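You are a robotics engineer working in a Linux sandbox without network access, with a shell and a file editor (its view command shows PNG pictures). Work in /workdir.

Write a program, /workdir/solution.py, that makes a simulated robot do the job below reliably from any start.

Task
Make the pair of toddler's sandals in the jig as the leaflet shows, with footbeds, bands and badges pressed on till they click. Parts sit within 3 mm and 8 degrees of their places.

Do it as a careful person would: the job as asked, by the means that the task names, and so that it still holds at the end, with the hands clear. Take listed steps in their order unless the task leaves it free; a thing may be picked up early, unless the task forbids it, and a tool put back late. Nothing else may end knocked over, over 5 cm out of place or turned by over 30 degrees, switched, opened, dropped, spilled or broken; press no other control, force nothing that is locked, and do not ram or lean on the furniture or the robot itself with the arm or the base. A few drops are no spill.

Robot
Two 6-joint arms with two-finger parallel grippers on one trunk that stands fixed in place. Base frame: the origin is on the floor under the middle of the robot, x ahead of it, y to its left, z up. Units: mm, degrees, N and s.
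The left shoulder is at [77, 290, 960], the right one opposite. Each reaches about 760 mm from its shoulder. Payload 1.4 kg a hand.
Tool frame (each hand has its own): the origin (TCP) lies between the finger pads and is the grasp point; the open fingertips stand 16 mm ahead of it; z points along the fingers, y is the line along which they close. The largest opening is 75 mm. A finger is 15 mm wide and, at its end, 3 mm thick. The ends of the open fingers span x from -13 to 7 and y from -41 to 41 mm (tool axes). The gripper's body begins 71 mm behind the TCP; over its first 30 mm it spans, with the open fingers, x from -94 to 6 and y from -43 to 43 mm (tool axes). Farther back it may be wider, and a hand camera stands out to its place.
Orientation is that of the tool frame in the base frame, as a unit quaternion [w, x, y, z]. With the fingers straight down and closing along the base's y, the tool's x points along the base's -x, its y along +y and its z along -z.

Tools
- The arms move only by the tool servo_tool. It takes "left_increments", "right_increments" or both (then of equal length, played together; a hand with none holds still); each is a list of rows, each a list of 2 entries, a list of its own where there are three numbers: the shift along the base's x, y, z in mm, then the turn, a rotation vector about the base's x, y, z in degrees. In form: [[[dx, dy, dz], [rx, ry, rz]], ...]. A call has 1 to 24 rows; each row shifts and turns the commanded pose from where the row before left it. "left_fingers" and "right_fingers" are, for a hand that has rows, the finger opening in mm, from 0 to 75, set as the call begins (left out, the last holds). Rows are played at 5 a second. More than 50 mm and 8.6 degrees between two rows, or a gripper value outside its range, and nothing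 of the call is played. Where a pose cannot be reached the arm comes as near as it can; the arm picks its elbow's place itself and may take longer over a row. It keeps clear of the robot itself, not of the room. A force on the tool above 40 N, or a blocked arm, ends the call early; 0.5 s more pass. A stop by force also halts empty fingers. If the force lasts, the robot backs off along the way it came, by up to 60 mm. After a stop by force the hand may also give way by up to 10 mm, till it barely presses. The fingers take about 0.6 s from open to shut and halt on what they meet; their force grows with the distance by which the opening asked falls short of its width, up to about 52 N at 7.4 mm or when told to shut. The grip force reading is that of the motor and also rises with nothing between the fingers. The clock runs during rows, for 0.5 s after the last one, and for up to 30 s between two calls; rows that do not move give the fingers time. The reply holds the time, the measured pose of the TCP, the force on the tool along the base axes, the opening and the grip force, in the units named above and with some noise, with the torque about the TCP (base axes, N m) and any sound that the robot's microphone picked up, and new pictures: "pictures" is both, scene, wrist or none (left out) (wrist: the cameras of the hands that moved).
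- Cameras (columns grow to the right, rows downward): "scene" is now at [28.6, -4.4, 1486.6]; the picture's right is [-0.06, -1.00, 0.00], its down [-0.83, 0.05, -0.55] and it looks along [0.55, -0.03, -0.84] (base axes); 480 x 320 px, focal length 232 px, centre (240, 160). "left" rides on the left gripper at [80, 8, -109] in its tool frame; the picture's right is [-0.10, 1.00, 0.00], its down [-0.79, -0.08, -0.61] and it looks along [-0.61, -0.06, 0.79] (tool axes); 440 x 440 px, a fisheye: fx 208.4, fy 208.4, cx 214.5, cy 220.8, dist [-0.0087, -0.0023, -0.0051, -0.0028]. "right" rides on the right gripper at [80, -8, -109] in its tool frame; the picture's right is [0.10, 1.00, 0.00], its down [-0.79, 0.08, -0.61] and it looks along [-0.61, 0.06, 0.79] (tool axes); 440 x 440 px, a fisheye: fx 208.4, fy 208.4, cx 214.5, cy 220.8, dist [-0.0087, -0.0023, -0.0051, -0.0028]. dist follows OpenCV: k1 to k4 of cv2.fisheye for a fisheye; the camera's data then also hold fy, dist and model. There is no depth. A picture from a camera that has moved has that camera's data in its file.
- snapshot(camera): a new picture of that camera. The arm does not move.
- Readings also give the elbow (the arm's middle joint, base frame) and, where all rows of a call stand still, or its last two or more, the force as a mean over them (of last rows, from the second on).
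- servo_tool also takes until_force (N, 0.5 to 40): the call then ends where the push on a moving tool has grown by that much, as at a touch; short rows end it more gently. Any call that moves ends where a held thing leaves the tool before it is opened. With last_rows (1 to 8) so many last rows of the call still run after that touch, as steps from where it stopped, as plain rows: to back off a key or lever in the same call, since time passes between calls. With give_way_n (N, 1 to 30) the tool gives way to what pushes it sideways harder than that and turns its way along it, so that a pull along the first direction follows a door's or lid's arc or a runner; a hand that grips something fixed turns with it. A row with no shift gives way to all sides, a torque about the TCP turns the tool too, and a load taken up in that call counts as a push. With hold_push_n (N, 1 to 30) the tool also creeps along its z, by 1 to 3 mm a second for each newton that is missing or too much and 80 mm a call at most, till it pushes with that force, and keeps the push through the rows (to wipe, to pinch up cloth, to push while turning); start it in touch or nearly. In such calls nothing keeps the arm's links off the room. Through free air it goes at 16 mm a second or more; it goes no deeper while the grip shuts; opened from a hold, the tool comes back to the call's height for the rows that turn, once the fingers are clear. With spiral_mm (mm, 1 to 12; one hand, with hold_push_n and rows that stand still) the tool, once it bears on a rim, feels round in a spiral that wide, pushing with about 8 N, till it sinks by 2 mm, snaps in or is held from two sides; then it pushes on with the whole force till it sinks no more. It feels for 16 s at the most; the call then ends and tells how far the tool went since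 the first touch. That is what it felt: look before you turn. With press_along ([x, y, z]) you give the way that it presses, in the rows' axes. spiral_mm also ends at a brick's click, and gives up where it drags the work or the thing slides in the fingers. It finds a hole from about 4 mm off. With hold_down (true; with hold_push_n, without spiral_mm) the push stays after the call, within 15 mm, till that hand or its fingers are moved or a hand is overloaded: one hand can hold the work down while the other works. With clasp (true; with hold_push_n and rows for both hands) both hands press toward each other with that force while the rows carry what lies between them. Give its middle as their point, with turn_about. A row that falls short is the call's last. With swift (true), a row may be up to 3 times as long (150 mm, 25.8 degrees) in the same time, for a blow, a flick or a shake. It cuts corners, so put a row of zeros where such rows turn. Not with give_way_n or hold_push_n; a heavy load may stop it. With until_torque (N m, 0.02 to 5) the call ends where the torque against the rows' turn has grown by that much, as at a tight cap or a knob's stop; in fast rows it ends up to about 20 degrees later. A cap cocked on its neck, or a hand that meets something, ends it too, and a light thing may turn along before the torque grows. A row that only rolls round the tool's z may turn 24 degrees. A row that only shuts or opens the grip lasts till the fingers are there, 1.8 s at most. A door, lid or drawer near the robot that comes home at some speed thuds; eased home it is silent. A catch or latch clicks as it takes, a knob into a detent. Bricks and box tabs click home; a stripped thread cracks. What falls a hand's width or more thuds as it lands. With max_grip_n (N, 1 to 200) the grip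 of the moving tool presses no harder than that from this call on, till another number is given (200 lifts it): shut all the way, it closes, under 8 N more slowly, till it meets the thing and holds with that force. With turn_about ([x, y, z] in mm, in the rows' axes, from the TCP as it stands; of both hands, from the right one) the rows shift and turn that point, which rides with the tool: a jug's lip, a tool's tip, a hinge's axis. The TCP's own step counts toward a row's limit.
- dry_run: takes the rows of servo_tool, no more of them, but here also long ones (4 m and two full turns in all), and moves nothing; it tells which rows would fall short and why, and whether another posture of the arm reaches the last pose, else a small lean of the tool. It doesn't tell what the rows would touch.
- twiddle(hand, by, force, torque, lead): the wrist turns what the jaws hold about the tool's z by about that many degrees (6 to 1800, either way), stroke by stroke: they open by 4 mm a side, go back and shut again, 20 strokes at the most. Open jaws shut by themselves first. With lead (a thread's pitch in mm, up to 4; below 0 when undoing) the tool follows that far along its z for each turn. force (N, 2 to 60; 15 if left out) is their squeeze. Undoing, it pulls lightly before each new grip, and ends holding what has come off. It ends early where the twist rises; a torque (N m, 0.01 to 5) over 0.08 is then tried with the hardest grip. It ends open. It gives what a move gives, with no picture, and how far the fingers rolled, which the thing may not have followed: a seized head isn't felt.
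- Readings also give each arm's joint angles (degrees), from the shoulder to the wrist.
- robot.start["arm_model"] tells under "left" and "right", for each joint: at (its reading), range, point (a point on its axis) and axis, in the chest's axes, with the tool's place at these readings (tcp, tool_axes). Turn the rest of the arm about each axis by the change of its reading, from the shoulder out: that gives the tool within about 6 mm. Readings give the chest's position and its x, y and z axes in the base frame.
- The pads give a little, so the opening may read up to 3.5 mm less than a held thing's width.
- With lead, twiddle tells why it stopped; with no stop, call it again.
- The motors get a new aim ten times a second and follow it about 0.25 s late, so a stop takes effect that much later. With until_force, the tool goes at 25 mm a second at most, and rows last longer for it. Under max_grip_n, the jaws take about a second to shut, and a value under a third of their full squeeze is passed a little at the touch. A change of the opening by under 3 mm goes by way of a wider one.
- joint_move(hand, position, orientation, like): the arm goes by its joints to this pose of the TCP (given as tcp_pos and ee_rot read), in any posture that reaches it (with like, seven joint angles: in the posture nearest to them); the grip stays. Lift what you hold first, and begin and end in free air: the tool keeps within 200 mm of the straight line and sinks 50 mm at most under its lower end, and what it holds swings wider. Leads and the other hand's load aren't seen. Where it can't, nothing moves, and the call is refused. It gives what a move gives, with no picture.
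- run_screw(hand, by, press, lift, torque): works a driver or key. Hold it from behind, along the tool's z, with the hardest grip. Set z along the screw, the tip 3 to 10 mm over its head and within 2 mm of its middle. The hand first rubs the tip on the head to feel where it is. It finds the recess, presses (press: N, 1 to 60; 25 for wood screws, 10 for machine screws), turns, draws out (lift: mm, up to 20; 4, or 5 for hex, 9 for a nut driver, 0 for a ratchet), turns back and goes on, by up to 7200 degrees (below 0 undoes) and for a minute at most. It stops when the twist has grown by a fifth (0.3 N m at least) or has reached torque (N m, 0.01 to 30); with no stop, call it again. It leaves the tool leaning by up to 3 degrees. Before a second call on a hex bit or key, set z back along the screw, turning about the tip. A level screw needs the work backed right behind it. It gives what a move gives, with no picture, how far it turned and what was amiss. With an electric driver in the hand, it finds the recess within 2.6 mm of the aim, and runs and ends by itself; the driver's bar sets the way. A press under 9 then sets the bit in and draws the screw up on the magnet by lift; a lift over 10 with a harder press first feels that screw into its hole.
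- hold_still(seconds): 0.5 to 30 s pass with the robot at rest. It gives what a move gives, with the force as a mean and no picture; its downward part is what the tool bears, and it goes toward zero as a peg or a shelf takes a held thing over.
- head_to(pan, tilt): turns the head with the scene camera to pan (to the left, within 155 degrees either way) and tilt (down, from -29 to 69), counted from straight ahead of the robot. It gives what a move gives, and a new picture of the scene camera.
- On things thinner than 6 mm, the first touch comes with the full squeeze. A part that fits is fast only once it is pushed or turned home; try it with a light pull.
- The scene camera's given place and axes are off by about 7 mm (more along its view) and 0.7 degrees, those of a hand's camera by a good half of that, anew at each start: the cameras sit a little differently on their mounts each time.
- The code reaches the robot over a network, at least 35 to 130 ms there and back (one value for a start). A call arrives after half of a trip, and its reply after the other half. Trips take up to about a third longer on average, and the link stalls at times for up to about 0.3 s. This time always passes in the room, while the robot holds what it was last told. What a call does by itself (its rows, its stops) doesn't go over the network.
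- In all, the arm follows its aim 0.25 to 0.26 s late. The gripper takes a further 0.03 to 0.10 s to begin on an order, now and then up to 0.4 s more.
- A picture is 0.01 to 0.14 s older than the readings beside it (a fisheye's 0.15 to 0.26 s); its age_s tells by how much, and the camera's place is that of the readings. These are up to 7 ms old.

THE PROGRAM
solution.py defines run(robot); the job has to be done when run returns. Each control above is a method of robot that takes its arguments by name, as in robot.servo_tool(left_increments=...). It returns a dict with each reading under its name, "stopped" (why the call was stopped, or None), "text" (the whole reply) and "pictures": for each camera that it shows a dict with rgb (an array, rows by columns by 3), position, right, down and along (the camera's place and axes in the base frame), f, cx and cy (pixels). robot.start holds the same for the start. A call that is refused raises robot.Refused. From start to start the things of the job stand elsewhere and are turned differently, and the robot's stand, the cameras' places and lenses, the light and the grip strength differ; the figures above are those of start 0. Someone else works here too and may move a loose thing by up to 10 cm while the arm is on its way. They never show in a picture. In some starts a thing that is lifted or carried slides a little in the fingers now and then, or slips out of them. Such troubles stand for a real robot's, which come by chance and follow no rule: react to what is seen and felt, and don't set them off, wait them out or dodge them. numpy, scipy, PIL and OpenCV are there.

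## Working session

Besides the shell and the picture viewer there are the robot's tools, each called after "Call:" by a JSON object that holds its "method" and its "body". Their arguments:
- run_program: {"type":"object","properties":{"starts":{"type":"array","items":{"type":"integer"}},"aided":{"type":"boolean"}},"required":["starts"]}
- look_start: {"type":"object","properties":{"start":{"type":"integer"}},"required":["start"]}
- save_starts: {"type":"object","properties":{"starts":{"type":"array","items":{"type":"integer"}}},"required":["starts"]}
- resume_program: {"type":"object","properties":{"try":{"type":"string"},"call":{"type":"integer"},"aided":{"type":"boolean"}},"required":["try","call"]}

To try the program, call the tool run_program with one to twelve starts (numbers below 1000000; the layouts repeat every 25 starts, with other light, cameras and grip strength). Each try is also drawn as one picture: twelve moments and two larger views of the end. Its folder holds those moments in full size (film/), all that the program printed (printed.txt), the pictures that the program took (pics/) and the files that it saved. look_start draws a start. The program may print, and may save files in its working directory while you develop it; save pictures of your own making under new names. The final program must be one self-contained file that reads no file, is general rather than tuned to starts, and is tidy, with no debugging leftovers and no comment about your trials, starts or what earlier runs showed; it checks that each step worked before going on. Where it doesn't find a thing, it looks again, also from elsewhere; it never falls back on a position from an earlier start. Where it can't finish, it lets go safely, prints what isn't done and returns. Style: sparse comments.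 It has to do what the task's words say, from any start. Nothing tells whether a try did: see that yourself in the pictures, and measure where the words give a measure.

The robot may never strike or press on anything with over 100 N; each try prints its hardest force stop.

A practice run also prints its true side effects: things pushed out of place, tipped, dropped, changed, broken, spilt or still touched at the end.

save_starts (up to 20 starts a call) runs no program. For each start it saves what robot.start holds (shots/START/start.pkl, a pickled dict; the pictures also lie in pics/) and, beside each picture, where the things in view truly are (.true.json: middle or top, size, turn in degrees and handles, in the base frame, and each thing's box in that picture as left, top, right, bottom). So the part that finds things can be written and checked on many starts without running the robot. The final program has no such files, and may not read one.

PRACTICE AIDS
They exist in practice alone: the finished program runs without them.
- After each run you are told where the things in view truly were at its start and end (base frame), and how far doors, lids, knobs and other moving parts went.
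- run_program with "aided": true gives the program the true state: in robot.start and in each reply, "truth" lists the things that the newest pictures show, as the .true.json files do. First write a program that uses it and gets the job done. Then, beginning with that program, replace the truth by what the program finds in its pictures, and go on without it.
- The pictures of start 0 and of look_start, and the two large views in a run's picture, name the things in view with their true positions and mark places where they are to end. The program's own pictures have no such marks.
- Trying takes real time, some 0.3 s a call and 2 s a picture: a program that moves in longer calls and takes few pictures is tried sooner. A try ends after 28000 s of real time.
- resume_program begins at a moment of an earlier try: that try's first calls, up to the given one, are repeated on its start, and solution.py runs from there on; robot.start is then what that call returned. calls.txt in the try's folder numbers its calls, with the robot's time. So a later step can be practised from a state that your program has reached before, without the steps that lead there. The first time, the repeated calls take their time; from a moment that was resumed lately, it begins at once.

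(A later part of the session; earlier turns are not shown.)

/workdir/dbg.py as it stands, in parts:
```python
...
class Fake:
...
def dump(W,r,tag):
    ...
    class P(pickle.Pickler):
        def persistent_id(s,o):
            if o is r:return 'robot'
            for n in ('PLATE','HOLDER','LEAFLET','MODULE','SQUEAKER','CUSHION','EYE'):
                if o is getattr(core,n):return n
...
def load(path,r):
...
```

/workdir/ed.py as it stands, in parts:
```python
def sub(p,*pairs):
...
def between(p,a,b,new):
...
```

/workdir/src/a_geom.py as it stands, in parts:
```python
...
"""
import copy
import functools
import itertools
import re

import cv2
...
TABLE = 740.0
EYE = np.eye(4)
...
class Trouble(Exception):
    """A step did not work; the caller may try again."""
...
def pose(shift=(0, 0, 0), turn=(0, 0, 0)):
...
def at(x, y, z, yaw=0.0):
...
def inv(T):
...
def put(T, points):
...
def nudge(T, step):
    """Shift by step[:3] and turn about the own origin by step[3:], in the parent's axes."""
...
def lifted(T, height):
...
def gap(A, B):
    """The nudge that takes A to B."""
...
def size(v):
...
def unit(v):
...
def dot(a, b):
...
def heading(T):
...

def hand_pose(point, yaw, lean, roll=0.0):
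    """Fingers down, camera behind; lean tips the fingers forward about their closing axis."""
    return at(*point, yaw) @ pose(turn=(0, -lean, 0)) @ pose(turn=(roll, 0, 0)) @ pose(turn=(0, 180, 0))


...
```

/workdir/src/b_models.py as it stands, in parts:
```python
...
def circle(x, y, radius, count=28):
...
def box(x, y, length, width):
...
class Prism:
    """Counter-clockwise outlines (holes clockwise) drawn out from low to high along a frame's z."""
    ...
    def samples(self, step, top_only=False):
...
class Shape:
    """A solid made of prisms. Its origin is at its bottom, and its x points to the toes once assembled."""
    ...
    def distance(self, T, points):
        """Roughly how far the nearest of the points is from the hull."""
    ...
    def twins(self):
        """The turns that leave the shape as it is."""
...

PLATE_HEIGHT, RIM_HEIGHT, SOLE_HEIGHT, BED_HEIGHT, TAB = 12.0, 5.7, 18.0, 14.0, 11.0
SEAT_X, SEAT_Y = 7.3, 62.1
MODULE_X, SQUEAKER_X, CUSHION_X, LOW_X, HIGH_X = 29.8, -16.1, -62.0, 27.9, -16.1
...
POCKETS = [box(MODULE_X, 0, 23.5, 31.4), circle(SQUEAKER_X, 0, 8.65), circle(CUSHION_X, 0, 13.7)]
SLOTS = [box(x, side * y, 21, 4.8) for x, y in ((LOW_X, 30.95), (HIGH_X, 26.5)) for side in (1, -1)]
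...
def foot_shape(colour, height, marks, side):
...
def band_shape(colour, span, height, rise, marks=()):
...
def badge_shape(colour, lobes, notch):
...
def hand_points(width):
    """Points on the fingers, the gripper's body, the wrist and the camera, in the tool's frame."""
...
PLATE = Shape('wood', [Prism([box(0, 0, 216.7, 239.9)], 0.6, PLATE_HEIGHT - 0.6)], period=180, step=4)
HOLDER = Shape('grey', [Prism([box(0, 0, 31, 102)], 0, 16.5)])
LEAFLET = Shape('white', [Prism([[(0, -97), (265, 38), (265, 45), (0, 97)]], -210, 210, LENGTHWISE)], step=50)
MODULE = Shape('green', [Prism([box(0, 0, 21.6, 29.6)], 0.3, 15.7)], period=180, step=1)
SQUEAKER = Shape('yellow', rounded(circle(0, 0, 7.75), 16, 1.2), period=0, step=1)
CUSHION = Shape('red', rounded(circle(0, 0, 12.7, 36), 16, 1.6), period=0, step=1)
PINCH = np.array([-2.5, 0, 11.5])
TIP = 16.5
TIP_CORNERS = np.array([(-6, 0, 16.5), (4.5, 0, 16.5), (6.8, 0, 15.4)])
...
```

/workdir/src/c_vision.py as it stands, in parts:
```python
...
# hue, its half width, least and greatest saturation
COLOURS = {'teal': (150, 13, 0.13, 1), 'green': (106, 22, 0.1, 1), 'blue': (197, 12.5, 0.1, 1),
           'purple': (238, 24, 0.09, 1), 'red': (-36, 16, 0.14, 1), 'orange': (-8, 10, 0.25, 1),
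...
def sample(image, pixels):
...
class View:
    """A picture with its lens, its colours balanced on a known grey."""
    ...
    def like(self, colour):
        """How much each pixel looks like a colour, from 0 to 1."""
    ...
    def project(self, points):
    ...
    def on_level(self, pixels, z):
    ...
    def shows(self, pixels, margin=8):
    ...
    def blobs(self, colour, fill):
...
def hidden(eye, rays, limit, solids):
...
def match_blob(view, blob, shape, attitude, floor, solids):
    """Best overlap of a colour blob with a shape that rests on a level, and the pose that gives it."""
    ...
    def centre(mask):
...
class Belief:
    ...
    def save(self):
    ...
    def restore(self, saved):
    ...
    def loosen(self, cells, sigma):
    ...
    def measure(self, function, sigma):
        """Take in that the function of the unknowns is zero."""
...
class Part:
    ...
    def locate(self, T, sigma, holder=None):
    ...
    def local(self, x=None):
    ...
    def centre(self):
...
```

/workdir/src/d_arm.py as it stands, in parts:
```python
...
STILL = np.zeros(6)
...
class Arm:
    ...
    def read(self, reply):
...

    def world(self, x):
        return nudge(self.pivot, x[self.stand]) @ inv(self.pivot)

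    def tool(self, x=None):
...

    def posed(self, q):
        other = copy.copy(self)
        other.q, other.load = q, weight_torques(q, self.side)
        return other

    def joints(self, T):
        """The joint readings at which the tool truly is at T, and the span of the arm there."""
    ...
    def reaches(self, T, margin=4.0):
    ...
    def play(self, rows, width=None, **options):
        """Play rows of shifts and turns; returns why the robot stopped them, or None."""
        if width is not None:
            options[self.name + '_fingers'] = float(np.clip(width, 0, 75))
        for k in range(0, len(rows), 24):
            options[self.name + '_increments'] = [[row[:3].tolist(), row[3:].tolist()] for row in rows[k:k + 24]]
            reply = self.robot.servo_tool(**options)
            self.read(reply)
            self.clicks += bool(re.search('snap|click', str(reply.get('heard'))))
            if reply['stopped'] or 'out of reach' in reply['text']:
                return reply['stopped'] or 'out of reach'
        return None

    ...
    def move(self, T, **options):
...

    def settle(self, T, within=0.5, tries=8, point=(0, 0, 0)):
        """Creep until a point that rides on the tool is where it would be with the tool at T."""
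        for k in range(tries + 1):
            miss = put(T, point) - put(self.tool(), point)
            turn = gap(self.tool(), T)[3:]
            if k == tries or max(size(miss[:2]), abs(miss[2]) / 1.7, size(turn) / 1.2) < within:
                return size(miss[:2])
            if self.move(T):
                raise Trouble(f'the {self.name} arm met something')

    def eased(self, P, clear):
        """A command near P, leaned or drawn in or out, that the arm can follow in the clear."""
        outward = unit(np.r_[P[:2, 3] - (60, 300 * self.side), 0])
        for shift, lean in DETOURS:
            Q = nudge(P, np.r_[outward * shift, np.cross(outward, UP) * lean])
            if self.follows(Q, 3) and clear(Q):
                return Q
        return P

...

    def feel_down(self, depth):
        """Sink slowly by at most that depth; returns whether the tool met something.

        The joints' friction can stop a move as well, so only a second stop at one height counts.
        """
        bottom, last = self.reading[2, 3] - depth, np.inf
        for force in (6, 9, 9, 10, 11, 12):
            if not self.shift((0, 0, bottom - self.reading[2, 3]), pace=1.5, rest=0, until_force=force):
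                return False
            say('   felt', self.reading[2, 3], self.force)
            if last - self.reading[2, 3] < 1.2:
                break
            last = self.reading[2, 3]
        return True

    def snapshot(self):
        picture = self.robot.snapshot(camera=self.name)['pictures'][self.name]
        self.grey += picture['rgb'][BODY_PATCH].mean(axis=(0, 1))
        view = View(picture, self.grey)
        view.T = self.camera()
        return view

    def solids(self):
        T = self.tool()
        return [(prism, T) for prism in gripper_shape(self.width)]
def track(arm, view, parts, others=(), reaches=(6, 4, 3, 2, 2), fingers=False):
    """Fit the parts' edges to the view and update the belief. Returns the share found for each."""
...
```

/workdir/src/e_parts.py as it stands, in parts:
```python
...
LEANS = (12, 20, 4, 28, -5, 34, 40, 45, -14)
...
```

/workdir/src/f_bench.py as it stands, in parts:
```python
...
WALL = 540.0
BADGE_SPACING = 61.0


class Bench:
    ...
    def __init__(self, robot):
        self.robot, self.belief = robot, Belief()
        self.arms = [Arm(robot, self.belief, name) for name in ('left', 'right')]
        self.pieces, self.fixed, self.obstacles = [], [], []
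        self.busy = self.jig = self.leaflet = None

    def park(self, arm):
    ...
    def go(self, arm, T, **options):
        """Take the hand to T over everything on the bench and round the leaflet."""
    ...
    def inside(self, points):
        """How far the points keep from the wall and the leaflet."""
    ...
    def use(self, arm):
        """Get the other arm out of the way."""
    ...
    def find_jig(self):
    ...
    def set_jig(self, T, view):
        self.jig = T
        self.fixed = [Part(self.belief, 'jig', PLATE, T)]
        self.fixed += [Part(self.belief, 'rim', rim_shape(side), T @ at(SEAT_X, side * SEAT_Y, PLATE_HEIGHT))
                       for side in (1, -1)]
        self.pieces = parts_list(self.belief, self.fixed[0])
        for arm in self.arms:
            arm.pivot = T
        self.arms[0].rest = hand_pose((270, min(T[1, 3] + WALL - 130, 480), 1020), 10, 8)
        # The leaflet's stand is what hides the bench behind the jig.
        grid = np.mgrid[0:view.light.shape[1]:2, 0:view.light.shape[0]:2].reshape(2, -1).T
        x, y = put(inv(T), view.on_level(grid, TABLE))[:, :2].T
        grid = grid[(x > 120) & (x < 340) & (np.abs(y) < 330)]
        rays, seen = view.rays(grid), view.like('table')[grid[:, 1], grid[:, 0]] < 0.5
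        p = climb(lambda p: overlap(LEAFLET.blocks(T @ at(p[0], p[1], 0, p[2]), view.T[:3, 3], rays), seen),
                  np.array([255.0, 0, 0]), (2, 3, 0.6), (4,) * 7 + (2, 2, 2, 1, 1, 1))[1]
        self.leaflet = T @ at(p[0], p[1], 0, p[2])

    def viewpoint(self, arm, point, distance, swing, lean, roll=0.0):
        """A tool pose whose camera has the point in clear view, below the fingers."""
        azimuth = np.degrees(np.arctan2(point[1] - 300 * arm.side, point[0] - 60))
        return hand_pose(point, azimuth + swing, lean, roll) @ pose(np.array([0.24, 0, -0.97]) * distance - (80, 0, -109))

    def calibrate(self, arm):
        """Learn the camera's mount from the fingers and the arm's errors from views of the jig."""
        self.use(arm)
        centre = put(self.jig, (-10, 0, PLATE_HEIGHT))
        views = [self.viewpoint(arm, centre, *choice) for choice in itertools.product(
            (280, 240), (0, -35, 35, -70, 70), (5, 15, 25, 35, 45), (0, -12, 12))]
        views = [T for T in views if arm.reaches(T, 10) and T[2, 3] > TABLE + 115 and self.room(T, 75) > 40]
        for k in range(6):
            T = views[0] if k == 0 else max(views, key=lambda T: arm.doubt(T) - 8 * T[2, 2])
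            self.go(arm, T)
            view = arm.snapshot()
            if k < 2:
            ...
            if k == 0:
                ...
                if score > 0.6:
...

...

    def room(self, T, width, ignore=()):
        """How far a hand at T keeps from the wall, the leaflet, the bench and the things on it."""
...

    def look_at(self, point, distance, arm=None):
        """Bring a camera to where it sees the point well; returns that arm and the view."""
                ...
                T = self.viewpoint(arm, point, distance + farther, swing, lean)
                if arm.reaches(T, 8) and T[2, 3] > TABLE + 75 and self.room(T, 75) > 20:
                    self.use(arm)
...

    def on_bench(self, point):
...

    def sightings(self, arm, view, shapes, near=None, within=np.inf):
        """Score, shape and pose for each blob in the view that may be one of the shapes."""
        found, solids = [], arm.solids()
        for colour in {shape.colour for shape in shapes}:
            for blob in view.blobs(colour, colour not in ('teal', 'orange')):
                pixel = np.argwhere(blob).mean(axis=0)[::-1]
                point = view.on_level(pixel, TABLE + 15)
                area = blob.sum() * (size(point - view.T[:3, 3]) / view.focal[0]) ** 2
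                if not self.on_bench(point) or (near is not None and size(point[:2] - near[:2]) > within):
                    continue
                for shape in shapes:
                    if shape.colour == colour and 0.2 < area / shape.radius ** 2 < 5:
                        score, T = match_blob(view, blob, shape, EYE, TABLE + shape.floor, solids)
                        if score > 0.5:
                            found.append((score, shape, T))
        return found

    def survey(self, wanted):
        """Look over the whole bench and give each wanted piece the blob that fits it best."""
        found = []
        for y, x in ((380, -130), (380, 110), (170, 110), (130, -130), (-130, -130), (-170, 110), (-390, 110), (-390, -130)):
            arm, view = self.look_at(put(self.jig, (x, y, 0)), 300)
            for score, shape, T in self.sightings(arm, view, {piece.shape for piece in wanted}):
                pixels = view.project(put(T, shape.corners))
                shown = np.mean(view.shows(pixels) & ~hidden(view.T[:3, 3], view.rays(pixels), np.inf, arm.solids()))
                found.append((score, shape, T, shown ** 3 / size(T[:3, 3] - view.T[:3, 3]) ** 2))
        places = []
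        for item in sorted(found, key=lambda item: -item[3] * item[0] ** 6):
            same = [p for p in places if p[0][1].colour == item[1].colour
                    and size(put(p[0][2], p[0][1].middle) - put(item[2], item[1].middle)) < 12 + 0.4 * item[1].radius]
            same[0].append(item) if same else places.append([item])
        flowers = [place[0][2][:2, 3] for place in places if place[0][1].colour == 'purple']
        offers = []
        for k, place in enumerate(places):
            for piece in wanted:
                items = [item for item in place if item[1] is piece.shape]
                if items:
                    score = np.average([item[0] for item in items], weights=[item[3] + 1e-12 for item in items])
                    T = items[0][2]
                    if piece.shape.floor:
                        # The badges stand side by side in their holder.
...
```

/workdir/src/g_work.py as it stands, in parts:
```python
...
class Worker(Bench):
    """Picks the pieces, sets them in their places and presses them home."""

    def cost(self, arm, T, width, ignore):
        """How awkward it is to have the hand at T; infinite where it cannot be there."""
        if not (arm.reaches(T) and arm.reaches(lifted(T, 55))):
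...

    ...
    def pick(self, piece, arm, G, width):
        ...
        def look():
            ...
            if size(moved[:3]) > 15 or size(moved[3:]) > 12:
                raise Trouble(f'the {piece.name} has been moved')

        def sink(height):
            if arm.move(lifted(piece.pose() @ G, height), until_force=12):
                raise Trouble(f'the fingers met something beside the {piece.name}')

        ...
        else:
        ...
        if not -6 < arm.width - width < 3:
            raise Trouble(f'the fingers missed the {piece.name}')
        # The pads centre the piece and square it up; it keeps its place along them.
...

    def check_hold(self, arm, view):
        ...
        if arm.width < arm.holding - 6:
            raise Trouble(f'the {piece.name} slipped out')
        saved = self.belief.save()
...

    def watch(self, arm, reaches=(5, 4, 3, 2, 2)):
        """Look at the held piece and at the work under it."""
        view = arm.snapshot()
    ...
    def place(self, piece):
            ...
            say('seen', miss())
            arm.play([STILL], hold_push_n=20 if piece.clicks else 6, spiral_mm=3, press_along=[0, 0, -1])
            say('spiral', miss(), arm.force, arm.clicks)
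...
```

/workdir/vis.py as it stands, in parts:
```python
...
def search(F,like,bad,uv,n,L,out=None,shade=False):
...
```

View /workdir/v/a.png

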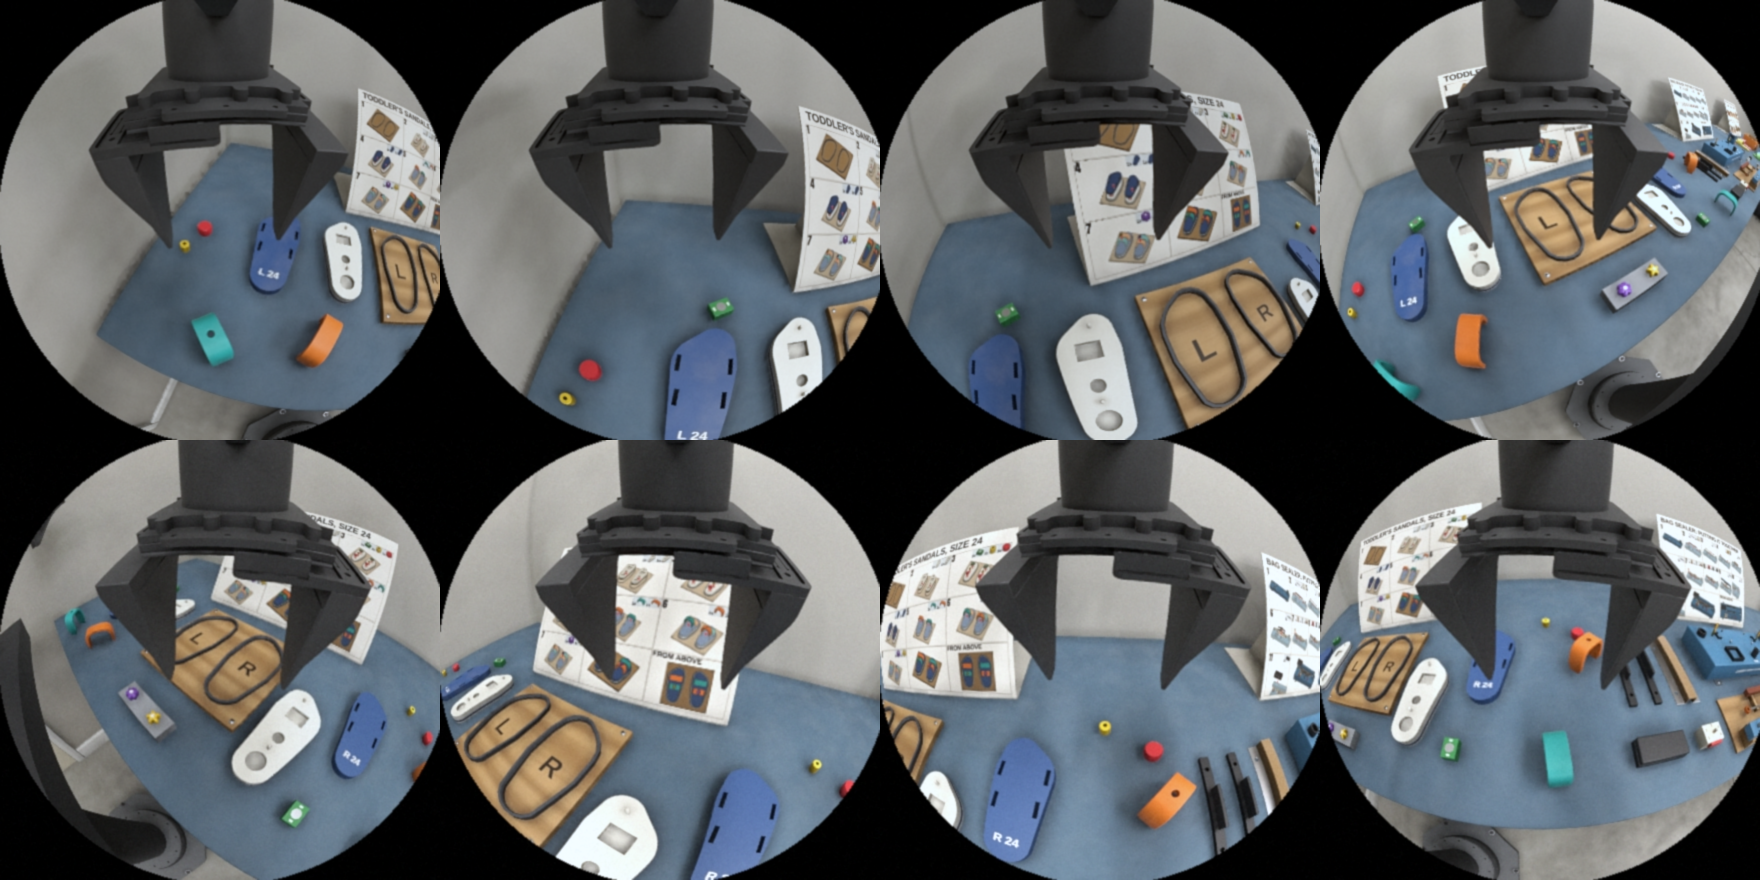

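```bash
cd /workdir && cp -r src src_old1 && cat > /tmp/e.py <<'EOF'
import sys; sys.path.insert(0,'/workdir')
from ed import *
sub('a_geom.py','import re\n','','import copy\n','import collections\nimport copy\n')
sub('a_geom.py','''def hand_pose(point''','''def dragged(T, handle, centre, gyration, step):
    """Where a thing at T ends when a point of it is pulled a short way: it trails like a cart."""
    point, lever = put(T, handle), put(T, handle) - put(T, centre)
    turn = np.degrees(np.cross(lever, step)[2] / (dot(lever[:2], lever[:2]) + gyration ** 2))
    return at(*(point + step), turn) @ pose(-point) @ T


def hand_pose(point''')
sub('b_models.py','''HOLDER = Shape''','''NEXT_JOB = Shape('grey', [Prism([box(20, -715, 560, 400)], 0, 30)], step=50)
HOLDER = Shape''')
sub('c_vision.py',"'green': (106, 22, 0.1, 1)","'green': (106, 22, 0.07, 1)")
sub('d_arm.py','''            reply = self.robot.servo_tool(**options)
            self.read(reply)
            self.clicks += bool(re.search('snap|click', str(reply.get('heard'))))
''','''            reply = self.robot.servo_tool(**options)
            self.read(reply)
            self.listen(reply)
''','''    def world(self, x):''','''    def listen(self, reply):
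        """Count the catches that are heard to take, less those that come undone."""
        sounds = str(reply.get('heard'))
        self.clicks += sounds.count('snap') + sounds.count('click') - sounds.count('pop')

    def world(self, x):''','''        picture = self.robot.snapshot(camera=self.name)['pictures'][self.name]
''','''        reply = self.robot.snapshot(camera=self.name)
        self.listen(reply)
        picture = reply['pictures'][self.name]
''')
between('d_arm.py','    def settle','    def eased','''    def settle(self, T, within, tries=4, point=(0, 0, 0)):
        """Creep until a point that rides on the tool is where it would be with the tool at T."""
        for _ in range(tries):
            miss = put(T, point) - put(self.tool(), point)
            if max(size(miss[:2]), abs(miss[2]) / 1.7, size(gap(self.tool(), T)[3:]) / 1.2) < within:
                return
            if self.move(T):
                raise Trouble(f'the {self.name} arm met something')

''')
between('d_arm.py','    def feel_down','    def snapshot','''    def feel_down(self, depth):
        """Sink slowly by at most that depth; returns whether the tool met something.

        The joints' friction can stop a move as well, so only a second stop at one height counts.
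        """
        bottom, last, clicks = self.reading[2, 3] - depth, np.inf, self.clicks
        for force in (6, 9, 9, 10, 11, 12):
            if not self.shift((0, 0, bottom - self.reading[2, 3]), pace=1.5, rest=0, until_force=force):
                return False
            if last - self.reading[2, 3] < 1.2 or self.clicks > clicks:
                break
            last = self.reading[2, 3]
        return True

    def push(self, force, rows=(STILL,) * 3, **options):
        """Keep pushing down with that force while the rows are played."""
        self.play(rows, hold_push_n=force, press_along=[0, 0, -1], **options)

    def unload(self):
        for _ in range(5):
            if self.force[2] > 5:
                self.shift((0, 0, (self.force[2] - 2) / 2))

''')
between('e_parts.py','LEANS =',None,'''LEANS = (12, 20, 4, 28, -5, 34, 40, 45, -14, 49, 55)
Grip = collections.namedtuple('Grip', 'x y yaw width tips final', defaults=[True])


class Grasp:
    """A grip with the fingers at one lean; T is the tool's pose in the piece's frame."""

    def __init__(self, grip, lean):
        self.width, self.tips, self.final, self.lean = grip.width, grip.tips, grip.final, lean
        T = hand_pose((grip.x, grip.y, 0), grip.yaw, lean) @ pose(-PINCH)
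        self.T = lifted(T, grip.tips - put(T, TIP_CORNERS)[:, 2].min())
        self.opening = min(grip.width + 18, 75)


class Piece(Part):
    """A part of the sandals: where it belongs on its support, and how it is handled.

    entry is how far above its seat it first meets the support. A grip that is not final only
    serves to move it about the bench. handles are points on its top to press or drag it by.
    """

    def __init__(self, belief, name, shape, support, seat, entry, grips, handles=((0, 0),), clicks=False):
        super().__init__(belief, name, shape)
        self.support, self.seat, self.entry, self.clicks = support, seat, entry, clicks
        self.grasps = [Grasp(grip, lean) for lean in LEANS for grip in grips]
        self.handles = np.array([(x, y, shape.height) for x, y in handles])
        self.side = 1 if name.startswith('left') else -1
        self.last_seen = self.ground = None
        self.covered = self.swapped = False

    def goal(self):
        return self.support.pose() @ self.seat

    def stack(self):
        """The piece and all that it will rest on."""
        return [self] + (self.support.stack() if isinstance(self.support, Piece) else [self.support])

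    def lose(self):
        self.last_seen = self.centre()
        self.base = self.holder = None


def parts_list(belief, jig):
    """The pieces in the leaflet's order."""
    steps = [[] for _ in range(6)]
    for side, word, low, high, badge in ((1, 'left', 'orange', 'teal', ('star', 'yellow', 5, 6.5)),
                                         (-1, 'right', 'teal', 'orange', ('flower', 'purple', 6, 8.3))):
        def add(step, name, *details, **options):
            steps[step].append(Piece(belief, f'{word} {name}', *details, **options))
            return steps[step][-1]

        def waist(tips):
            return [Grip(-30, 0, yaw, 64.5, tips) for yaw in (0, 180)]

        handles = [(6, 0), (52, -20 * side), (-83, 0), (6, 26), (6, -26), (-42, 20), (-42, -20)]
        sole = add(0, 'sole', foot_shape('white', SOLE_HEIGHT, POCKETS, side), jig,
                   at(SEAT_X, side * SEAT_Y, PLATE_HEIGHT), RIM_HEIGHT, waist(8.5), handles)
        for name, shape, x, grips in (('light module', MODULE, MODULE_X, [(0, 30), (90, 22)]),
                                      ('squeaker', SQUEAKER, SQUEAKER_X, [(0, 16)]),
                                      ('heel cushion', CUSHION, CUSHION_X, [(0, 26)])):
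            add(1, name, shape, sole, at(x, 0, SOLE_HEIGHT - POCKET), POCKET,
                [Grip(0, 0, yaw, width, POCKET + 1) for yaw, width in grips])
        bed = add(2, 'footbed', foot_shape('blue', BED_HEIGHT, SLOTS, side), sole, at(0, 0, SOLE_HEIGHT), 9,
                  waist(3), handles, clicks=True)
        for step, name, shape, x, span, tips in (
                (3, 'low band', band_shape(low, 69, 46, 29.4), LOW_X, 69, 16),
                (4, 'high band', band_shape(high, 60, 58, 37.7, [circle(0, 0, 4, 16)]), HIGH_X, 60, 23)):
            band = add(step, name, shape, bed, at(x, 0, BED_HEIGHT - TAB), TAB,
                       [Grip(0, 0, 0, span, tips), Grip(0, -6, 90, 28, shape.height - 15, False)], clicks=True)
        add(5, f'{badge[0]} badge', badge_shape(*badge[1:]), band, at(0, 0, band.shape.height - 6), 6,
            [Grip(0, 0, yaw, 21, 7.5) for yaw in (0, 180)], clicks=True)
    return [piece for step in steps for piece in step]


''')
sub('b_models.py','BED_HEIGHT, TAB = 12.0, 5.7, 18.0, 14.0, 11.0','BED_HEIGHT, POCKET, TAB = 12.0, 5.7, 18.0, 14.0, 7.0, 11.0')
sub('f_bench.py','''        self.pieces = parts_list(self.belief, self.fixed[0])
''','''        self.pieces = parts_list(self.belief, self.fixed[0])
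        self.obstacles = {NEXT_JOB: T}
''','self.pieces, self.fixed, self.obstacles = [], [], []','self.pieces, self.fixed, self.obstacles = [], [], {}')
between('f_bench.py','    def room','    def look_at','''    def things(self, ignore):
        return [(p.shape, p.pose()) for p in self.known() + self.fixed[:1] if p not in ignore] + list(self.obstacles.items())

    def room(self, T, width, things):
        """How far a hand at T keeps from the wall, the leaflet, the bench and the things on it."""
        points = put(T, hand_points(round(width)))
        gaps = [self.inside(points), points[hand_points(round(width))[:, 2] < -30, 2].min() - TABLE]
        return min(gaps + [shape.distance(where, points) for shape, where in things
                           if size(put(where, shape.middle) - T[:3, 3]) < 170 + shape.radius])

    def space(self, shape, T, things):
        """How far a shape that lies at T keeps from the things around it and from the bench's edges."""
        def outline(shape, T):
            return put(T, shape.samples[::3, :3]) * (1, 1, 0) + (0, 0, TABLE + 5)

        points = outline(shape, T)
        x, y, _ = put(inv(self.jig), points).T
        gaps = [self.inside(points), x.min() + 240, 510 - y.max()]
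        for other, where in things:
            if size(put(where, other.middle) - T[:3, 3]) < other.radius + shape.radius + 50:
                gaps += [other.distance(where, points), shape.distance(T, outline(other, where))]
        return min(gaps)

''')
sub('f_bench.py','self.room(T, 75) > 40','self.room(T, 75, []) > 40','self.room(T, 75) > 20','self.room(T, 75, self.things([])) > 20')
between('f_bench.py','    def sightings',None,'''    def sightings(self, arm, view, shapes, near=None, within=np.inf):
        """For each blob in the view that no known piece explains, the shapes that it may be."""
        found, solids, eye = [], arm.solids(), view.T[:3, 3]
        for colour in sorted({shape.colour for shape in shapes}):
            known = [(p.shape, p.pose()) for p in self.known() if p.shape.colour == colour]
            for blob in view.blobs(colour, colour not in ('teal', 'orange')):
                pixels = np.argwhere(blob)[:, ::-1]
                point = view.on_level(pixels.mean(axis=0), TABLE + 15)
                area = len(pixels) * (size(point - eye) / view.focal[0]) ** 2
                if not self.on_bench(point) or (near is not None and size(point[:2] - near[:2]) > within):
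                    continue
                if hidden(eye, view.rays(pixels[::len(pixels) // 60 + 1]), np.inf, known).mean() > 0.3:
                    continue
                for shape in shapes:
                    if shape.colour == colour and 0.2 < area / shape.radius ** 2 < 5:
                        score, T = match_blob(view, blob, shape, EYE, TABLE + shape.floor, solids)
                        rays = put(T, shape.corners) - eye
                        shown = np.mean(view.shows(view.project(eye + rays)) & ~hidden(eye, rays, 1, solids))
                        if score > 0.5:
                            found.append(Sighting(score, shape, T, shown ** 3 * (350 / size(T[:3, 3] - eye)) ** 2))
        return found

    def survey(self):
        """Look over the whole bench and give each missing piece the blob that fits it best."""
        found, wanted = [], [piece for piece in self.pieces if piece.base is None]
        for y, x in ((380, -130), (380, 110), (170, 110), (130, -130), (-130, -130), (-170, 110), (-390, 110), (-390, -130)):
            arm, view = self.look_at(put(self.jig, (x, y, 0)), 300)
            found += self.sightings(arm, view, {piece.shape for piece in wanted})
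        places = []
        for item in sorted(found, key=lambda item: -item.weight * item.score ** 6):
            same = [place for place in places if place[0].shape.colour == item.shape.colour
                    and size(place[0].T[:2, 3] - item.T[:2, 3]) < 14 + 0.45 * item.shape.radius]
            same[0].append(item) if same else places.append([item])
        flowers = [place[0].T[:2, 3] for place in places if place[0].shape.colour == 'purple']
        offers = []
        for (k, place), piece in itertools.product(enumerate(places), wanted):
            items = [item for item in place if item.shape is piece.shape]
            if items:
                T = items[0].T
                score = sum(item.score * item.weight for item in items) / (sum(item.weight for item in items) + 0.05)
                if piece.shape.floor:
                    # The badges stand side by side in their holder.
                    score += 0.3 * any(abs(size(T[:2, 3] - flower) - BADGE_SPACING) < 9 for flower in flowers)
                offers.append((score + 2e-5 * piece.side * put(inv(self.jig), T[:3, 3])[1], k, piece, T))
        taken = set()
        for score, k, piece, T in sorted(offers, key=lambda offer: -offer[0]):
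            if score > 0.45 and not {k, piece} & taken:
                taken |= {k, piece}
                self.sight(piece, T)
                say('survey', piece.name, score, T[:3, 3], heading(T))
        badges = [piece.centre() for piece in self.known() if piece.shape.floor]
        if len(badges) == 2 and HOLDER not in self.obstacles:
            self.obstacles[HOLDER] = at(*np.mean(badges, axis=0)[:2], TABLE, heading(self.jig))

    def sight(self, piece, T):
        if piece.shape.floor:
            T = at(*T[:3, 3], heading(self.jig))
        piece.locate(T, (6, 6, 0.2, 0.1, 0.1, 8 * bool(piece.shape.period)))
        piece.ground = TABLE + (HOLDER.height if piece.shape.floor else 0)

    def resight(self, arm, view, piece):
        """Look for a missing piece near where it was."""
        found = self.sightings(arm, view, [piece.shape], piece.last_seen, 190)
        best = max(found, key=lambda item: item.score * item.weight ** 0.1, default=None)
        say('resight', piece.name, [(round(item.score, 2), round(item.weight, 2), item.T[:3, 3]) for item in found])
        if best and best.score > 0.65 and best.weight > 0.3:
            self.sight(piece, best.T)

    def find(self, piece):
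        if piece.last_seen is not None:
            self.resight(*self.look_at(piece.last_seen, 280), piece)
        if piece.base is None:
            self.survey()
        if piece.base is None:
            raise Trouble(f'the {piece.name} is not in sight')

    def notice(self, arm, view):
        """Keep up with loose pieces that someone has moved."""
        eye = view.T[:3, 3]
        for piece in [p for p in self.known() if not p.done and not p.holder]:
            points = put(piece.pose(), (piece.shape.samples[::2, :3] - piece.shape.middle) * 0.85 + piece.shape.middle)
            pixels = view.project(points)
            solids = arm.solids() + [(p.shape, p.pose()) for p in self.known() if p is not piece]
            shown = view.shows(pixels) & ~hidden(eye, points - eye, 1, solids)
            if shown.mean() > 0.7 and size(piece.centre() - eye) < 300:
                if sample(view.like(piece.shape.colour), pixels[shown]).mean() < 0.08:
                    say('gone', piece.name)
                    piece.lose()
                    self.resight(arm, view, piece)

    def tell_apart(self, arm, view, piece):
        """Swap the places of two like-coloured pieces if this one is in truth the other."""
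        for other in self.pieces:
            if other.shape.colour == piece.shape.colour and other is not piece and not other.done:
                here, piece.base = piece.base, None
                found = self.sightings(arm, view, [piece.shape, other.shape], here[:3, 3], 45)
                piece.base = here
                say('apart', piece.name, [(item.shape is piece.shape, round(item.score, 3)) for item in found])
                best = max(found, key=lambda item: item.score + 0.015 * (item.shape is piece.shape), default=None)
                if best and best.shape is other.shape and best.score > 0.75 and not piece.swapped:
                    piece.lose() if other.base is None else self.sight(piece, other.pose())
                    self.sight(other, best.T)
                    piece.swapped = True
                    raise Trouble(f'that is the {other.name}')

    def confirm(self, arm, view, piece):
        """Fit a loose piece to the view, where it is believed to lie or else where its colour shows."""
        for least in (0.7, 0.5):
            saved = self.belief.save()
            parts = [piece] + self.fixed[:int(size(piece.centre()[:2] - self.jig[:2, 3]) < 260)]
            share = track(arm, view, parts, self.known() + self.fixed, (9, 6, 4, 3, 2, 2))[piece] or 0
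            say('confirm', piece.name, share, piece.centre())
            if share > least:
                return
            self.belief.restore(saved)
            piece.lose()
            if least > 0.5:
                self.resight(arm, view, piece)
            if piece.base is None:
                raise Trouble(f'the {piece.name} is not where it was')

    def refit(self, arm, view, piece, sigma):
        """Fit a piece that may have shifted by about sigma; returns the share of its edges found."""
        others = [] if piece.holder else self.known()
        saved, back = self.belief.save(), (arm.tool() if piece.holder else EYE)[:3, :3].T
        right = view.T[:3, 0]
        across = unit(np.cross(piece.centre() - view.T[:3, 3], right))
        best = (track(arm, view, [piece], others, (3, 2, 2))[piece] or 0) + 0.1, self.belief.save(), None
        for shift, pitch in itertools.product((0, -3.5, 3.5, -7, 7), (0,) if piece.shape.small else (0, -9, 9)):
            if best[0] > 0.9 + 0.1 * (shift == pitch == 0):
                break
            self.belief.restore(saved)
            self.belief.loosen(piece.cells, sigma)
            self.belief.x[piece.cells] += np.r_[back @ across * shift, back @ right * pitch]
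            share = track(arm, view, [piece], others, (7, 4, 3, 2))[piece] or 0
            best = max(best, (share, self.belief.save(), (shift, pitch)), key=lambda fit: fit[0])
        self.belief.restore(best[1])
        say('refit', piece.name, best[0], best[2], self.belief.x[piece.cells])
        return best[0]


''')
sub('f_bench.py','BADGE_SPACING = 61.0\n',"BADGE_SPACING = 61.0\nSighting = collections.namedtuple('Sighting', 'score shape T weight')\n")
EOF
python3 /tmp/e.py
cat > src/g_plan.py <<'EOF'
# ---------------------------------------------------------------- planning

class Planner(Bench):
    """Chooses arms, grasps and spots."""

    def cost(self, arm, T, width, things, margin=5.0):
        """How awkward it is to have the hand at T; infinite where it cannot be there."""
        if size(T[:2, 3] - self.arms[arm.side > 0].rest[:2, 3]) < 260 + 2 * margin:
            return np.inf
        if not (arm.reaches(T, margin) and arm.reaches(lifted(T, 55), margin)):
            return np.inf
        room = self.room(T, width, things)
        q, span = arm.joints(T)
        return np.inf if room < margin / 4 - 0.5 else 6 / np.clip(room, 0.5, 12) + (q[5] / 110) ** 2 + max(span - 480, 0) / 30

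    def cheapest(self, arm, piece, where, G, width, things, margin=5.0):
        """The least cost of holding the piece at a place with the tool at G, and the twin pose that has it."""
        return min(((self.cost(arm, where @ twin @ G, width, things, margin), twin) for twin in piece.shape.twins()),
                   key=lambda item: item[0])

    def around(self, piece):
        """What the hand must keep clear of at the piece."""
        return self.things(piece.stack() if size(piece.pose()[:3, 3] - piece.goal()[:3, 3]) < 25 else [piece])

    def holds(self, piece, where, things, choices=None):
        """The costs of the arms and grasps that can have the piece at a place."""
        costs = {(arm, grasp): self.cheapest(arm, piece, where, grasp.T, grasp.opening, things)[0] + abs(grasp.lean - 14) / 30
                 for arm, grasp in choices or itertools.product(self.arms, piece.grasps)}
        return {choice: cost for choice, cost in costs.items() if cost < np.inf}

    def spots(self, piece):
        """Free places on the bench where the piece can lie, the handiest first."""
        here, things = piece.centre()[:2], self.things([piece])
        places = [here] + [put(self.jig, (x, y, 0))[:2] for x in range(-200, 161, 30) for y in range(-450, 451, 30)]
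        places.sort(key=lambda p: size(p - here) / 4 + size(p - self.jig[:2, 3]) / 4
                    + abs(np.hypot(p[0] - 60, abs(p[1]) - 300) - 390))
        for place, yaw in itertools.product(places, range(0, piece.shape.period or 1, 20)):
            if self.space(piece.shape, at(*place, TABLE, yaw), things) > 14:
                yield at(*place, TABLE, yaw)

    def plan(self, piece):
        """An arm and a grasp for the piece, and a spot where it must be taken anew, if any."""
        takes = self.holds(piece, piece.pose(), self.around(piece))
        gives = self.holds(piece, piece.goal(), self.things(piece.stack()),
                           [(arm, grasp) for arm in self.arms for grasp in piece.grasps if grasp.final])
        plans = [(takes[choice] + gives[choice], *choice, None) for choice in takes if choice in gives]
        if takes and gives and min([plan[0] for plan in plans], default=np.inf) > 9:
            choices = sorted(takes, key=takes.get)[:8] + sorted(gives, key=gives.get)[:5]
            for spot in itertools.islice(self.spots(piece), 700):
                costs = self.holds(piece, spot, self.things([piece]), choices)
                first = [(takes[choice] + costs[choice], *choice) for choice in costs if choice in takes]
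                second = [gives[choice] + costs[choice] for choice in costs if choice in gives]
                if first and second:
                    cost, arm, grasp = min(first, key=lambda item: item[0])
                    plans.append((cost + min(second) + 3, arm, grasp, spot))
                if len(plans) > 14:
                    break
        return min(plans, key=lambda plan: plan[0], default=[None])[1:]

    def pointing(self, point, things, way=STILL[:3]):
        """The best arm and pose to put the shut fingertips on a point and draw them along a way."""
        best = np.inf, None, None
        for arm, lean, spin, swing in itertools.product(self.arms, (8, 22, 35, 46, 55, 62), (0, 90, -90), (0, -45, 45, -90, 90)):
            penalty = lean / 25 + abs(swing) / 60 + abs(spin) / 90
            if penalty < best[0]:
                T = hand_pose(point, arm.bearing(point) + swing, lean) @ pose((0, 0, -TIP), (0, 0, spin))
                T = lifted(T, point[2] - put(T, TIP_CORNERS)[:, 2].min())
                cost = penalty + max(self.cost(arm, P, 0, things) for P in (T, pose(way) @ T))
                best = min(best, (cost, arm, T), key=lambda item: item[0])
        return best

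    def plan_drag(self, piece):
        """A handle, a way, an arm and its pose that pull the piece to where a hand can take it."""
        things, start, plans = self.things([piece]), piece.pose(), []
        least = min(6, self.space(piece.shape, start, things) - 1)
        home = np.array([430, 300 * np.sign(start[1, 3]), 0])
        toward = unit((home - start[:3, 3]) * (1, 1, 0))
        for handle, turn in itertools.product(piece.handles, (0, -25, 25, -50, 50)):
            step, T, way = put(at(0, 0, 0, turn), toward * 10), start, np.zeros(3)
            while size(way) < 125:
                moved = dragged(T, handle, piece.shape.middle, piece.shape.radius / 2, step)
                if self.space(piece.shape, moved, things) < least:
                    break
                T, way = moved, way + step
            if size(way) > 15:
                takes = self.holds(piece, T, things)
                ease = min(takes.values()) - len(takes) / 4 if takes else 20 + size(T[:2, 3] - home[:2]) / 10
                plans.append((ease, handle, way, T))
        for _, handle, way, end in sorted(plans, key=lambda plan: plan[0]):
            _, arm, T = self.pointing(put(start, handle), things, way)
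            if arm:
                return arm, inv(start) @ T, way, end
        raise Trouble(f'the {piece.name} is out of reach')


EOF
git mv 2>/dev/null; rm src/g_work.py; cat > src/h_work.py <<'EOF'
# ---------------------------------------------------------------- the work

HOVER = 22.0
IN_HAND = (0.6, 0.25, 0.6, 0.5, 0.6, 0.5)
SLIDE = (2.5, 0.3, 2.5, 0.5, 4, 0.5)
SEATED = (0.5, 0.5, 0.4, 0.2, 0.2, 0.5)
ATTEMPTS = 12


class Worker(Planner):
    """Picks the pieces, sets them in their places and presses them home."""

    def clicks(self):
        return sum(arm.clicks for arm in self.arms)

    def approach(self, arm, piece, G, height, width):
        """Bring the hand over a loose piece and look that it is still there."""
        T = piece.pose() @ G
        self.use(arm)
        self.go(arm, lifted(T, height), width=width)
        view = arm.snapshot()
        if not piece.shape.small:
            self.tell_apart(arm, view, piece)
        self.check_place(arm, view, piece)
        self.notice(arm, view)
        if self.cost(arm, piece.pose() @ G, width, self.around(piece), 1) == np.inf:
            raise Trouble(f'the {piece.name} needs another grasp')

    def check_place(self, arm, view, piece):
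        before = piece.pose()
        self.confirm(arm, view, piece)
        # Of the poses that look alike, keep the one that the grasp was chosen for.
        piece.base = piece.base @ min(piece.shape.twins(), key=lambda twin: size(gap(before, piece.pose() @ twin)[3:]))
        moved = gap(before, piece.pose())
        if size(moved[:3]) > 20 or size(moved[3:]) > 20:
            raise Trouble(f'the {piece.name} has been moved')

    def pick(self, piece, arm, grasp):
        G = self.cheapest(arm, piece, piece.pose(), grasp.T, grasp.opening, self.around(piece))[1] @ grasp.T
        above = piece.shape.height - grasp.tips

        def sink(height):
            if arm.move(lifted(piece.pose() @ G, height), until_force=14):
                raise Trouble(f'the fingers met something beside the {piece.name}')

        self.approach(arm, piece, G, above + HOVER, grasp.opening)
        sink(above + 5)
        if piece.shape.small and piece.ground and grasp.lean < 47:
            # A picture tells little about how far off a small thing is, so the fingertips feel for the bench.
            if arm.feel_down(arm.tips() - piece.ground + 12):
                say('touch', arm.tips() - piece.ground)
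                if abs(arm.tips() - piece.ground) > 7:
                    raise Trouble(f'the fingers met something beside the {piece.name}')
                self.belief.measure(lambda x: arm.tips(x) - piece.ground, 0.35)
            self.check_place(arm, arm.snapshot(), piece)
        else:
            self.check_place(arm, arm.snapshot(), piece)
            arm.settle(lifted(piece.pose() @ G, above + 4), 1.2)
            sink(0)
        arm.settle(piece.pose() @ G, 0.9)
        arm.play([STILL], width=0)
        say('grip', arm.width, grasp.width, gap(arm.tool(), piece.pose() @ G))
        if not -5 < arm.width - grasp.width < 3:
            arm.play([STILL], width=grasp.opening)
            piece.lose()
            raise Trouble(f'the fingers missed the {piece.name}')
        # The pads centre the piece and square it up; it keeps its place along them.
        off = gap(pose(PINCH), inv(arm.tool()) @ piece.pose() @ G @ pose(PINCH)) * (1, 0, 1, 0, 1, 0)
        piece.locate(nudge(pose(PINCH), off) @ pose(-PINCH) @ inv(G), IN_HAND, arm)
        arm.held, arm.holding = piece, arm.width
        arm.shift((0, 0, 30))
        self.check_hold(arm)

    def check_hold(self, arm):
        piece = arm.held
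        if piece and arm.width < arm.holding - 7:
            piece.lose()
            arm.held = None
            raise Trouble(f'the {piece.name} slipped out')

    def watch(self, arm, reaches=(5, 4, 3, 2, 2)):
        """Look at the held piece and at the work under it."""
        self.check_hold(arm)
        view = arm.snapshot()
        if arm.held and self.refit(arm, view, arm.held, SLIDE) < 0.4:
            raise Trouble(f'the {arm.held.name} sits badly in the fingers')
        parts = self.fixed + [p for p in self.pieces if p.done and not (p.shape.small or p.covered)]
        shares = track(arm, view, parts, self.known(), reaches)
        say('watch', {p.name: s and round(float(s), 2) for p, s in shares.items()}, self.belief.x[arm.local])
        return view

    def release(self, arm):
        piece = arm.held
        arm.unload()
        piece.locate(piece.pose(), (1.5, 1.5, 1.5, 2, 2, 2))
        arm.held = None
        arm.play([STILL], width=arm.width + 14)
        arm.shift((0, 0, put(piece.pose(), piece.shape.corners)[:, 2].max() + 16 - arm.tips()))

    def set_down(self, piece, spots):
        """Lay the held piece on the first of the spots that is free and within reach."""
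        arm = piece.holder
        for spot in spots:
            def cheapest():
                return self.cheapest(arm, piece, spot, inv(piece.local()), min(arm.width + 14, 75), self.things([piece]), 2)

            if cheapest()[0] == np.inf:
                continue
            where = spot @ cheapest()[1]
            self.go(arm, lifted(where, 45) @ inv(piece.local()))
            self.notice(arm, self.watch(arm))
            if self.space(piece.shape, where, self.things([piece])) > 5 and cheapest()[0] < np.inf:
                arm.move(lifted(where, 6) @ inv(piece.local()), until_force=14)
                self.check_hold(arm)
                arm.feel_down(20)
                self.release(arm)
                return self.sight(piece, at(*piece.pose()[:2, 3], TABLE, heading(piece.pose())))
        raise Trouble(f'there is no free spot for the {piece.name}')

    def drag(self, piece):
        arm, G, way, end = self.plan_drag(piece)
        say('drag', piece.name, arm.name, way, end[:3, 3], heading(end), arm.joints(piece.pose() @ G)[0])
        self.approach(arm, piece, G, 30, 0)
        arm.settle(lifted(piece.pose() @ G, 6), 1.2)
        arm.feel_down(18)
        count = int(size(way) / 6)
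        arm.push(5, [np.r_[way / count, 0, 0, 0]] * count)
        say('dragged', arm.force, arm.tips())
        arm.shift((0, 0, 35))
        piece.lose()
        piece.last_seen = put(end, piece.shape.middle)

    def insert(self, piece):
        arm, clicks = piece.holder, self.clicks()

        def cheapest():
            cost, twin = self.cheapest(arm, piece, piece.goal(), inv(piece.local()), min(arm.width + 14, 75),
                                       self.things(piece.stack()), 1)
            if cost == np.inf:
                raise Trouble(f'the {piece.name} cannot be put in as it is held')
            return twin

        def target(height):
            return lifted(piece.goal() @ twin, height) @ inv(piece.local())

        def proud():
            """How far its highest corner stands above where it belongs."""
            corners = piece.shape.corners
            return (put(piece.pose(), corners) - put(piece.goal() @ twin, corners))[:, 2].max()

        def home():
            self.check_hold(arm)
            if not piece.clicks and (proud() > 2 or not piece.shape.small):
                self.watch(arm)
            say('   miss', gap(piece.goal() @ twin, piece.pose()), proud(), arm.force, self.clicks() - clicks)
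            return self.clicks() > clicks if piece.clicks else proud() < 2.8

        def twist(angle):
            arm.push(14, [np.array([0, 0, 0, 0, 0, angle * k / 3]) for k in (1, 1, 1, -1, -1, -1)])

        efforts = [lambda: arm.feel_down(proud() + 9), lambda: arm.push(16 if piece.clicks else 8, [STILL], spiral_mm=3)]
        if not piece.shape.small:
            efforts += [lambda: twist(2.5), lambda: twist(-2.5)]
        twin = cheapest()
        self.go(arm, target(piece.entry + HOVER))
        self.watch(arm, (9, 6, 4, 3, 2, 2))
        for _ in range(3):
            twin = cheapest()
            arm.move(target(piece.entry + 6), until_force=14)
            self.watch(arm)
            arm.settle(target(piece.entry + 3), 0.8, point=piece.local()[:3, 3])
            say('   near', gap(piece.goal() @ twin, piece.pose()))
            for effort in efforts:
                effort()
                if home():
                    return self.release(arm)
            if piece.clicks and proud() < piece.entry - 5:
                return self.release(arm)
            arm.unload()
            arm.shift((0, 0, piece.entry + 8))
            self.watch(arm)
        raise Trouble(f'the {piece.name} does not go in')

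    def inspect(self, arm, piece):
        """Whether the piece is seen to sit in its place."""
        for part in piece.stack()[1:-1]:
            self.belief.loosen(part.cells, (0.4, 0.4, 0.1, 0, 0, 0.25))
        piece.done = False
        view = self.watch(arm)
        piece.locate(piece.goal(), SEATED)
        share = self.refit(arm, view, piece, (2, 2, 2, 3, 3, 3 * bool(piece.shape.period)))
        off = size(put(piece.pose(), piece.shape.corners) - put(piece.goal(), piece.shape.corners)).max()
        say('inspect', piece.name, share, off, gap(piece.goal(), piece.pose()))
        piece.ground = None
        if share < 0.4:
            piece.lose()
            raise Trouble(f'the {piece.name} is not in its place')
        return off < 3

    def press(self, piece):
        """Push a piece home with the shut fingertips; returns the arm that did."""
        clicks, things = self.clicks(), self.things(piece.stack())
        for handle in piece.handles[:3]:
            _, arm, T = self.pointing(put(piece.pose(), handle), things)
            if arm:
                G = inv(piece.pose()) @ T
                self.use(arm)
                self.go(arm, lifted(T, 20), width=0)
                self.watch(arm)
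                arm.settle(lifted(piece.pose() @ G, 5), 1.0)
                arm.feel_down(18)
                for options in ({'force': 18}, {'force': 25, 'spiral_mm': 2}) if piece.clicks else ({'force': 6, 'spiral_mm': 2},):
                    if self.clicks() == clicks:
                        arm.push(**options)
                say('pressed', piece.name, arm.force, self.clicks() - clicks)
                arm.unload()
                arm.shift((0, 0, 30), width=0)
                arm.play([STILL], width=60)
                if self.clicks() > clicks or not piece.clicks:
                    return

    def fasten(self, last):
        """Press pieces again till each that should have clicked has, and none has come undone."""
        pieces = [p for p in self.pieces[::-1] if p.clicks and (p.done or p is last)]
        for piece in sorted(pieces, key=lambda p: p.side != last.side):
            if self.clicks() < len(pieces):
                self.press(piece)
        self.arms[0].clicks -= max(self.clicks() - len(pieces), 0)
        return self.clicks() == len(pieces)

    def advance(self, piece):
        """Take the next step that brings the piece nearer to its place."""
        if piece.base is None:
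            self.find(piece)
        plan = self.plan(piece)
        if not plan:
            return self.drag(piece)
        arm, grasp, spot = plan
        say('plan', piece.name, arm.name, grasp.lean, grasp.width, spot is not None and (spot[:3, 3], heading(spot)))
        self.pick(piece, arm, grasp)
        if spot is not None:
            return self.set_down(piece, [spot])
        self.insert(piece)
        if piece.clicks:
            piece.locate(piece.goal(), SEATED)
            fast = self.fasten(piece)
            self.inspect(self.busy, piece)
        else:
            fast = self.inspect(arm, piece)
            if not fast:
                self.press(piece)
                fast = self.inspect(self.busy, piece)
        piece.done = fast
        if fast and piece.shape.colour == 'blue':
            piece.support.covered = True

    def recover(self):
        """Get the hands empty and off the bench."""
        for arm in self.arms:
            try:
                self.check_hold(arm)
                if arm.tips() < TABLE + 80:
                    arm.unload()
                    arm.shift((0, 0, 30))
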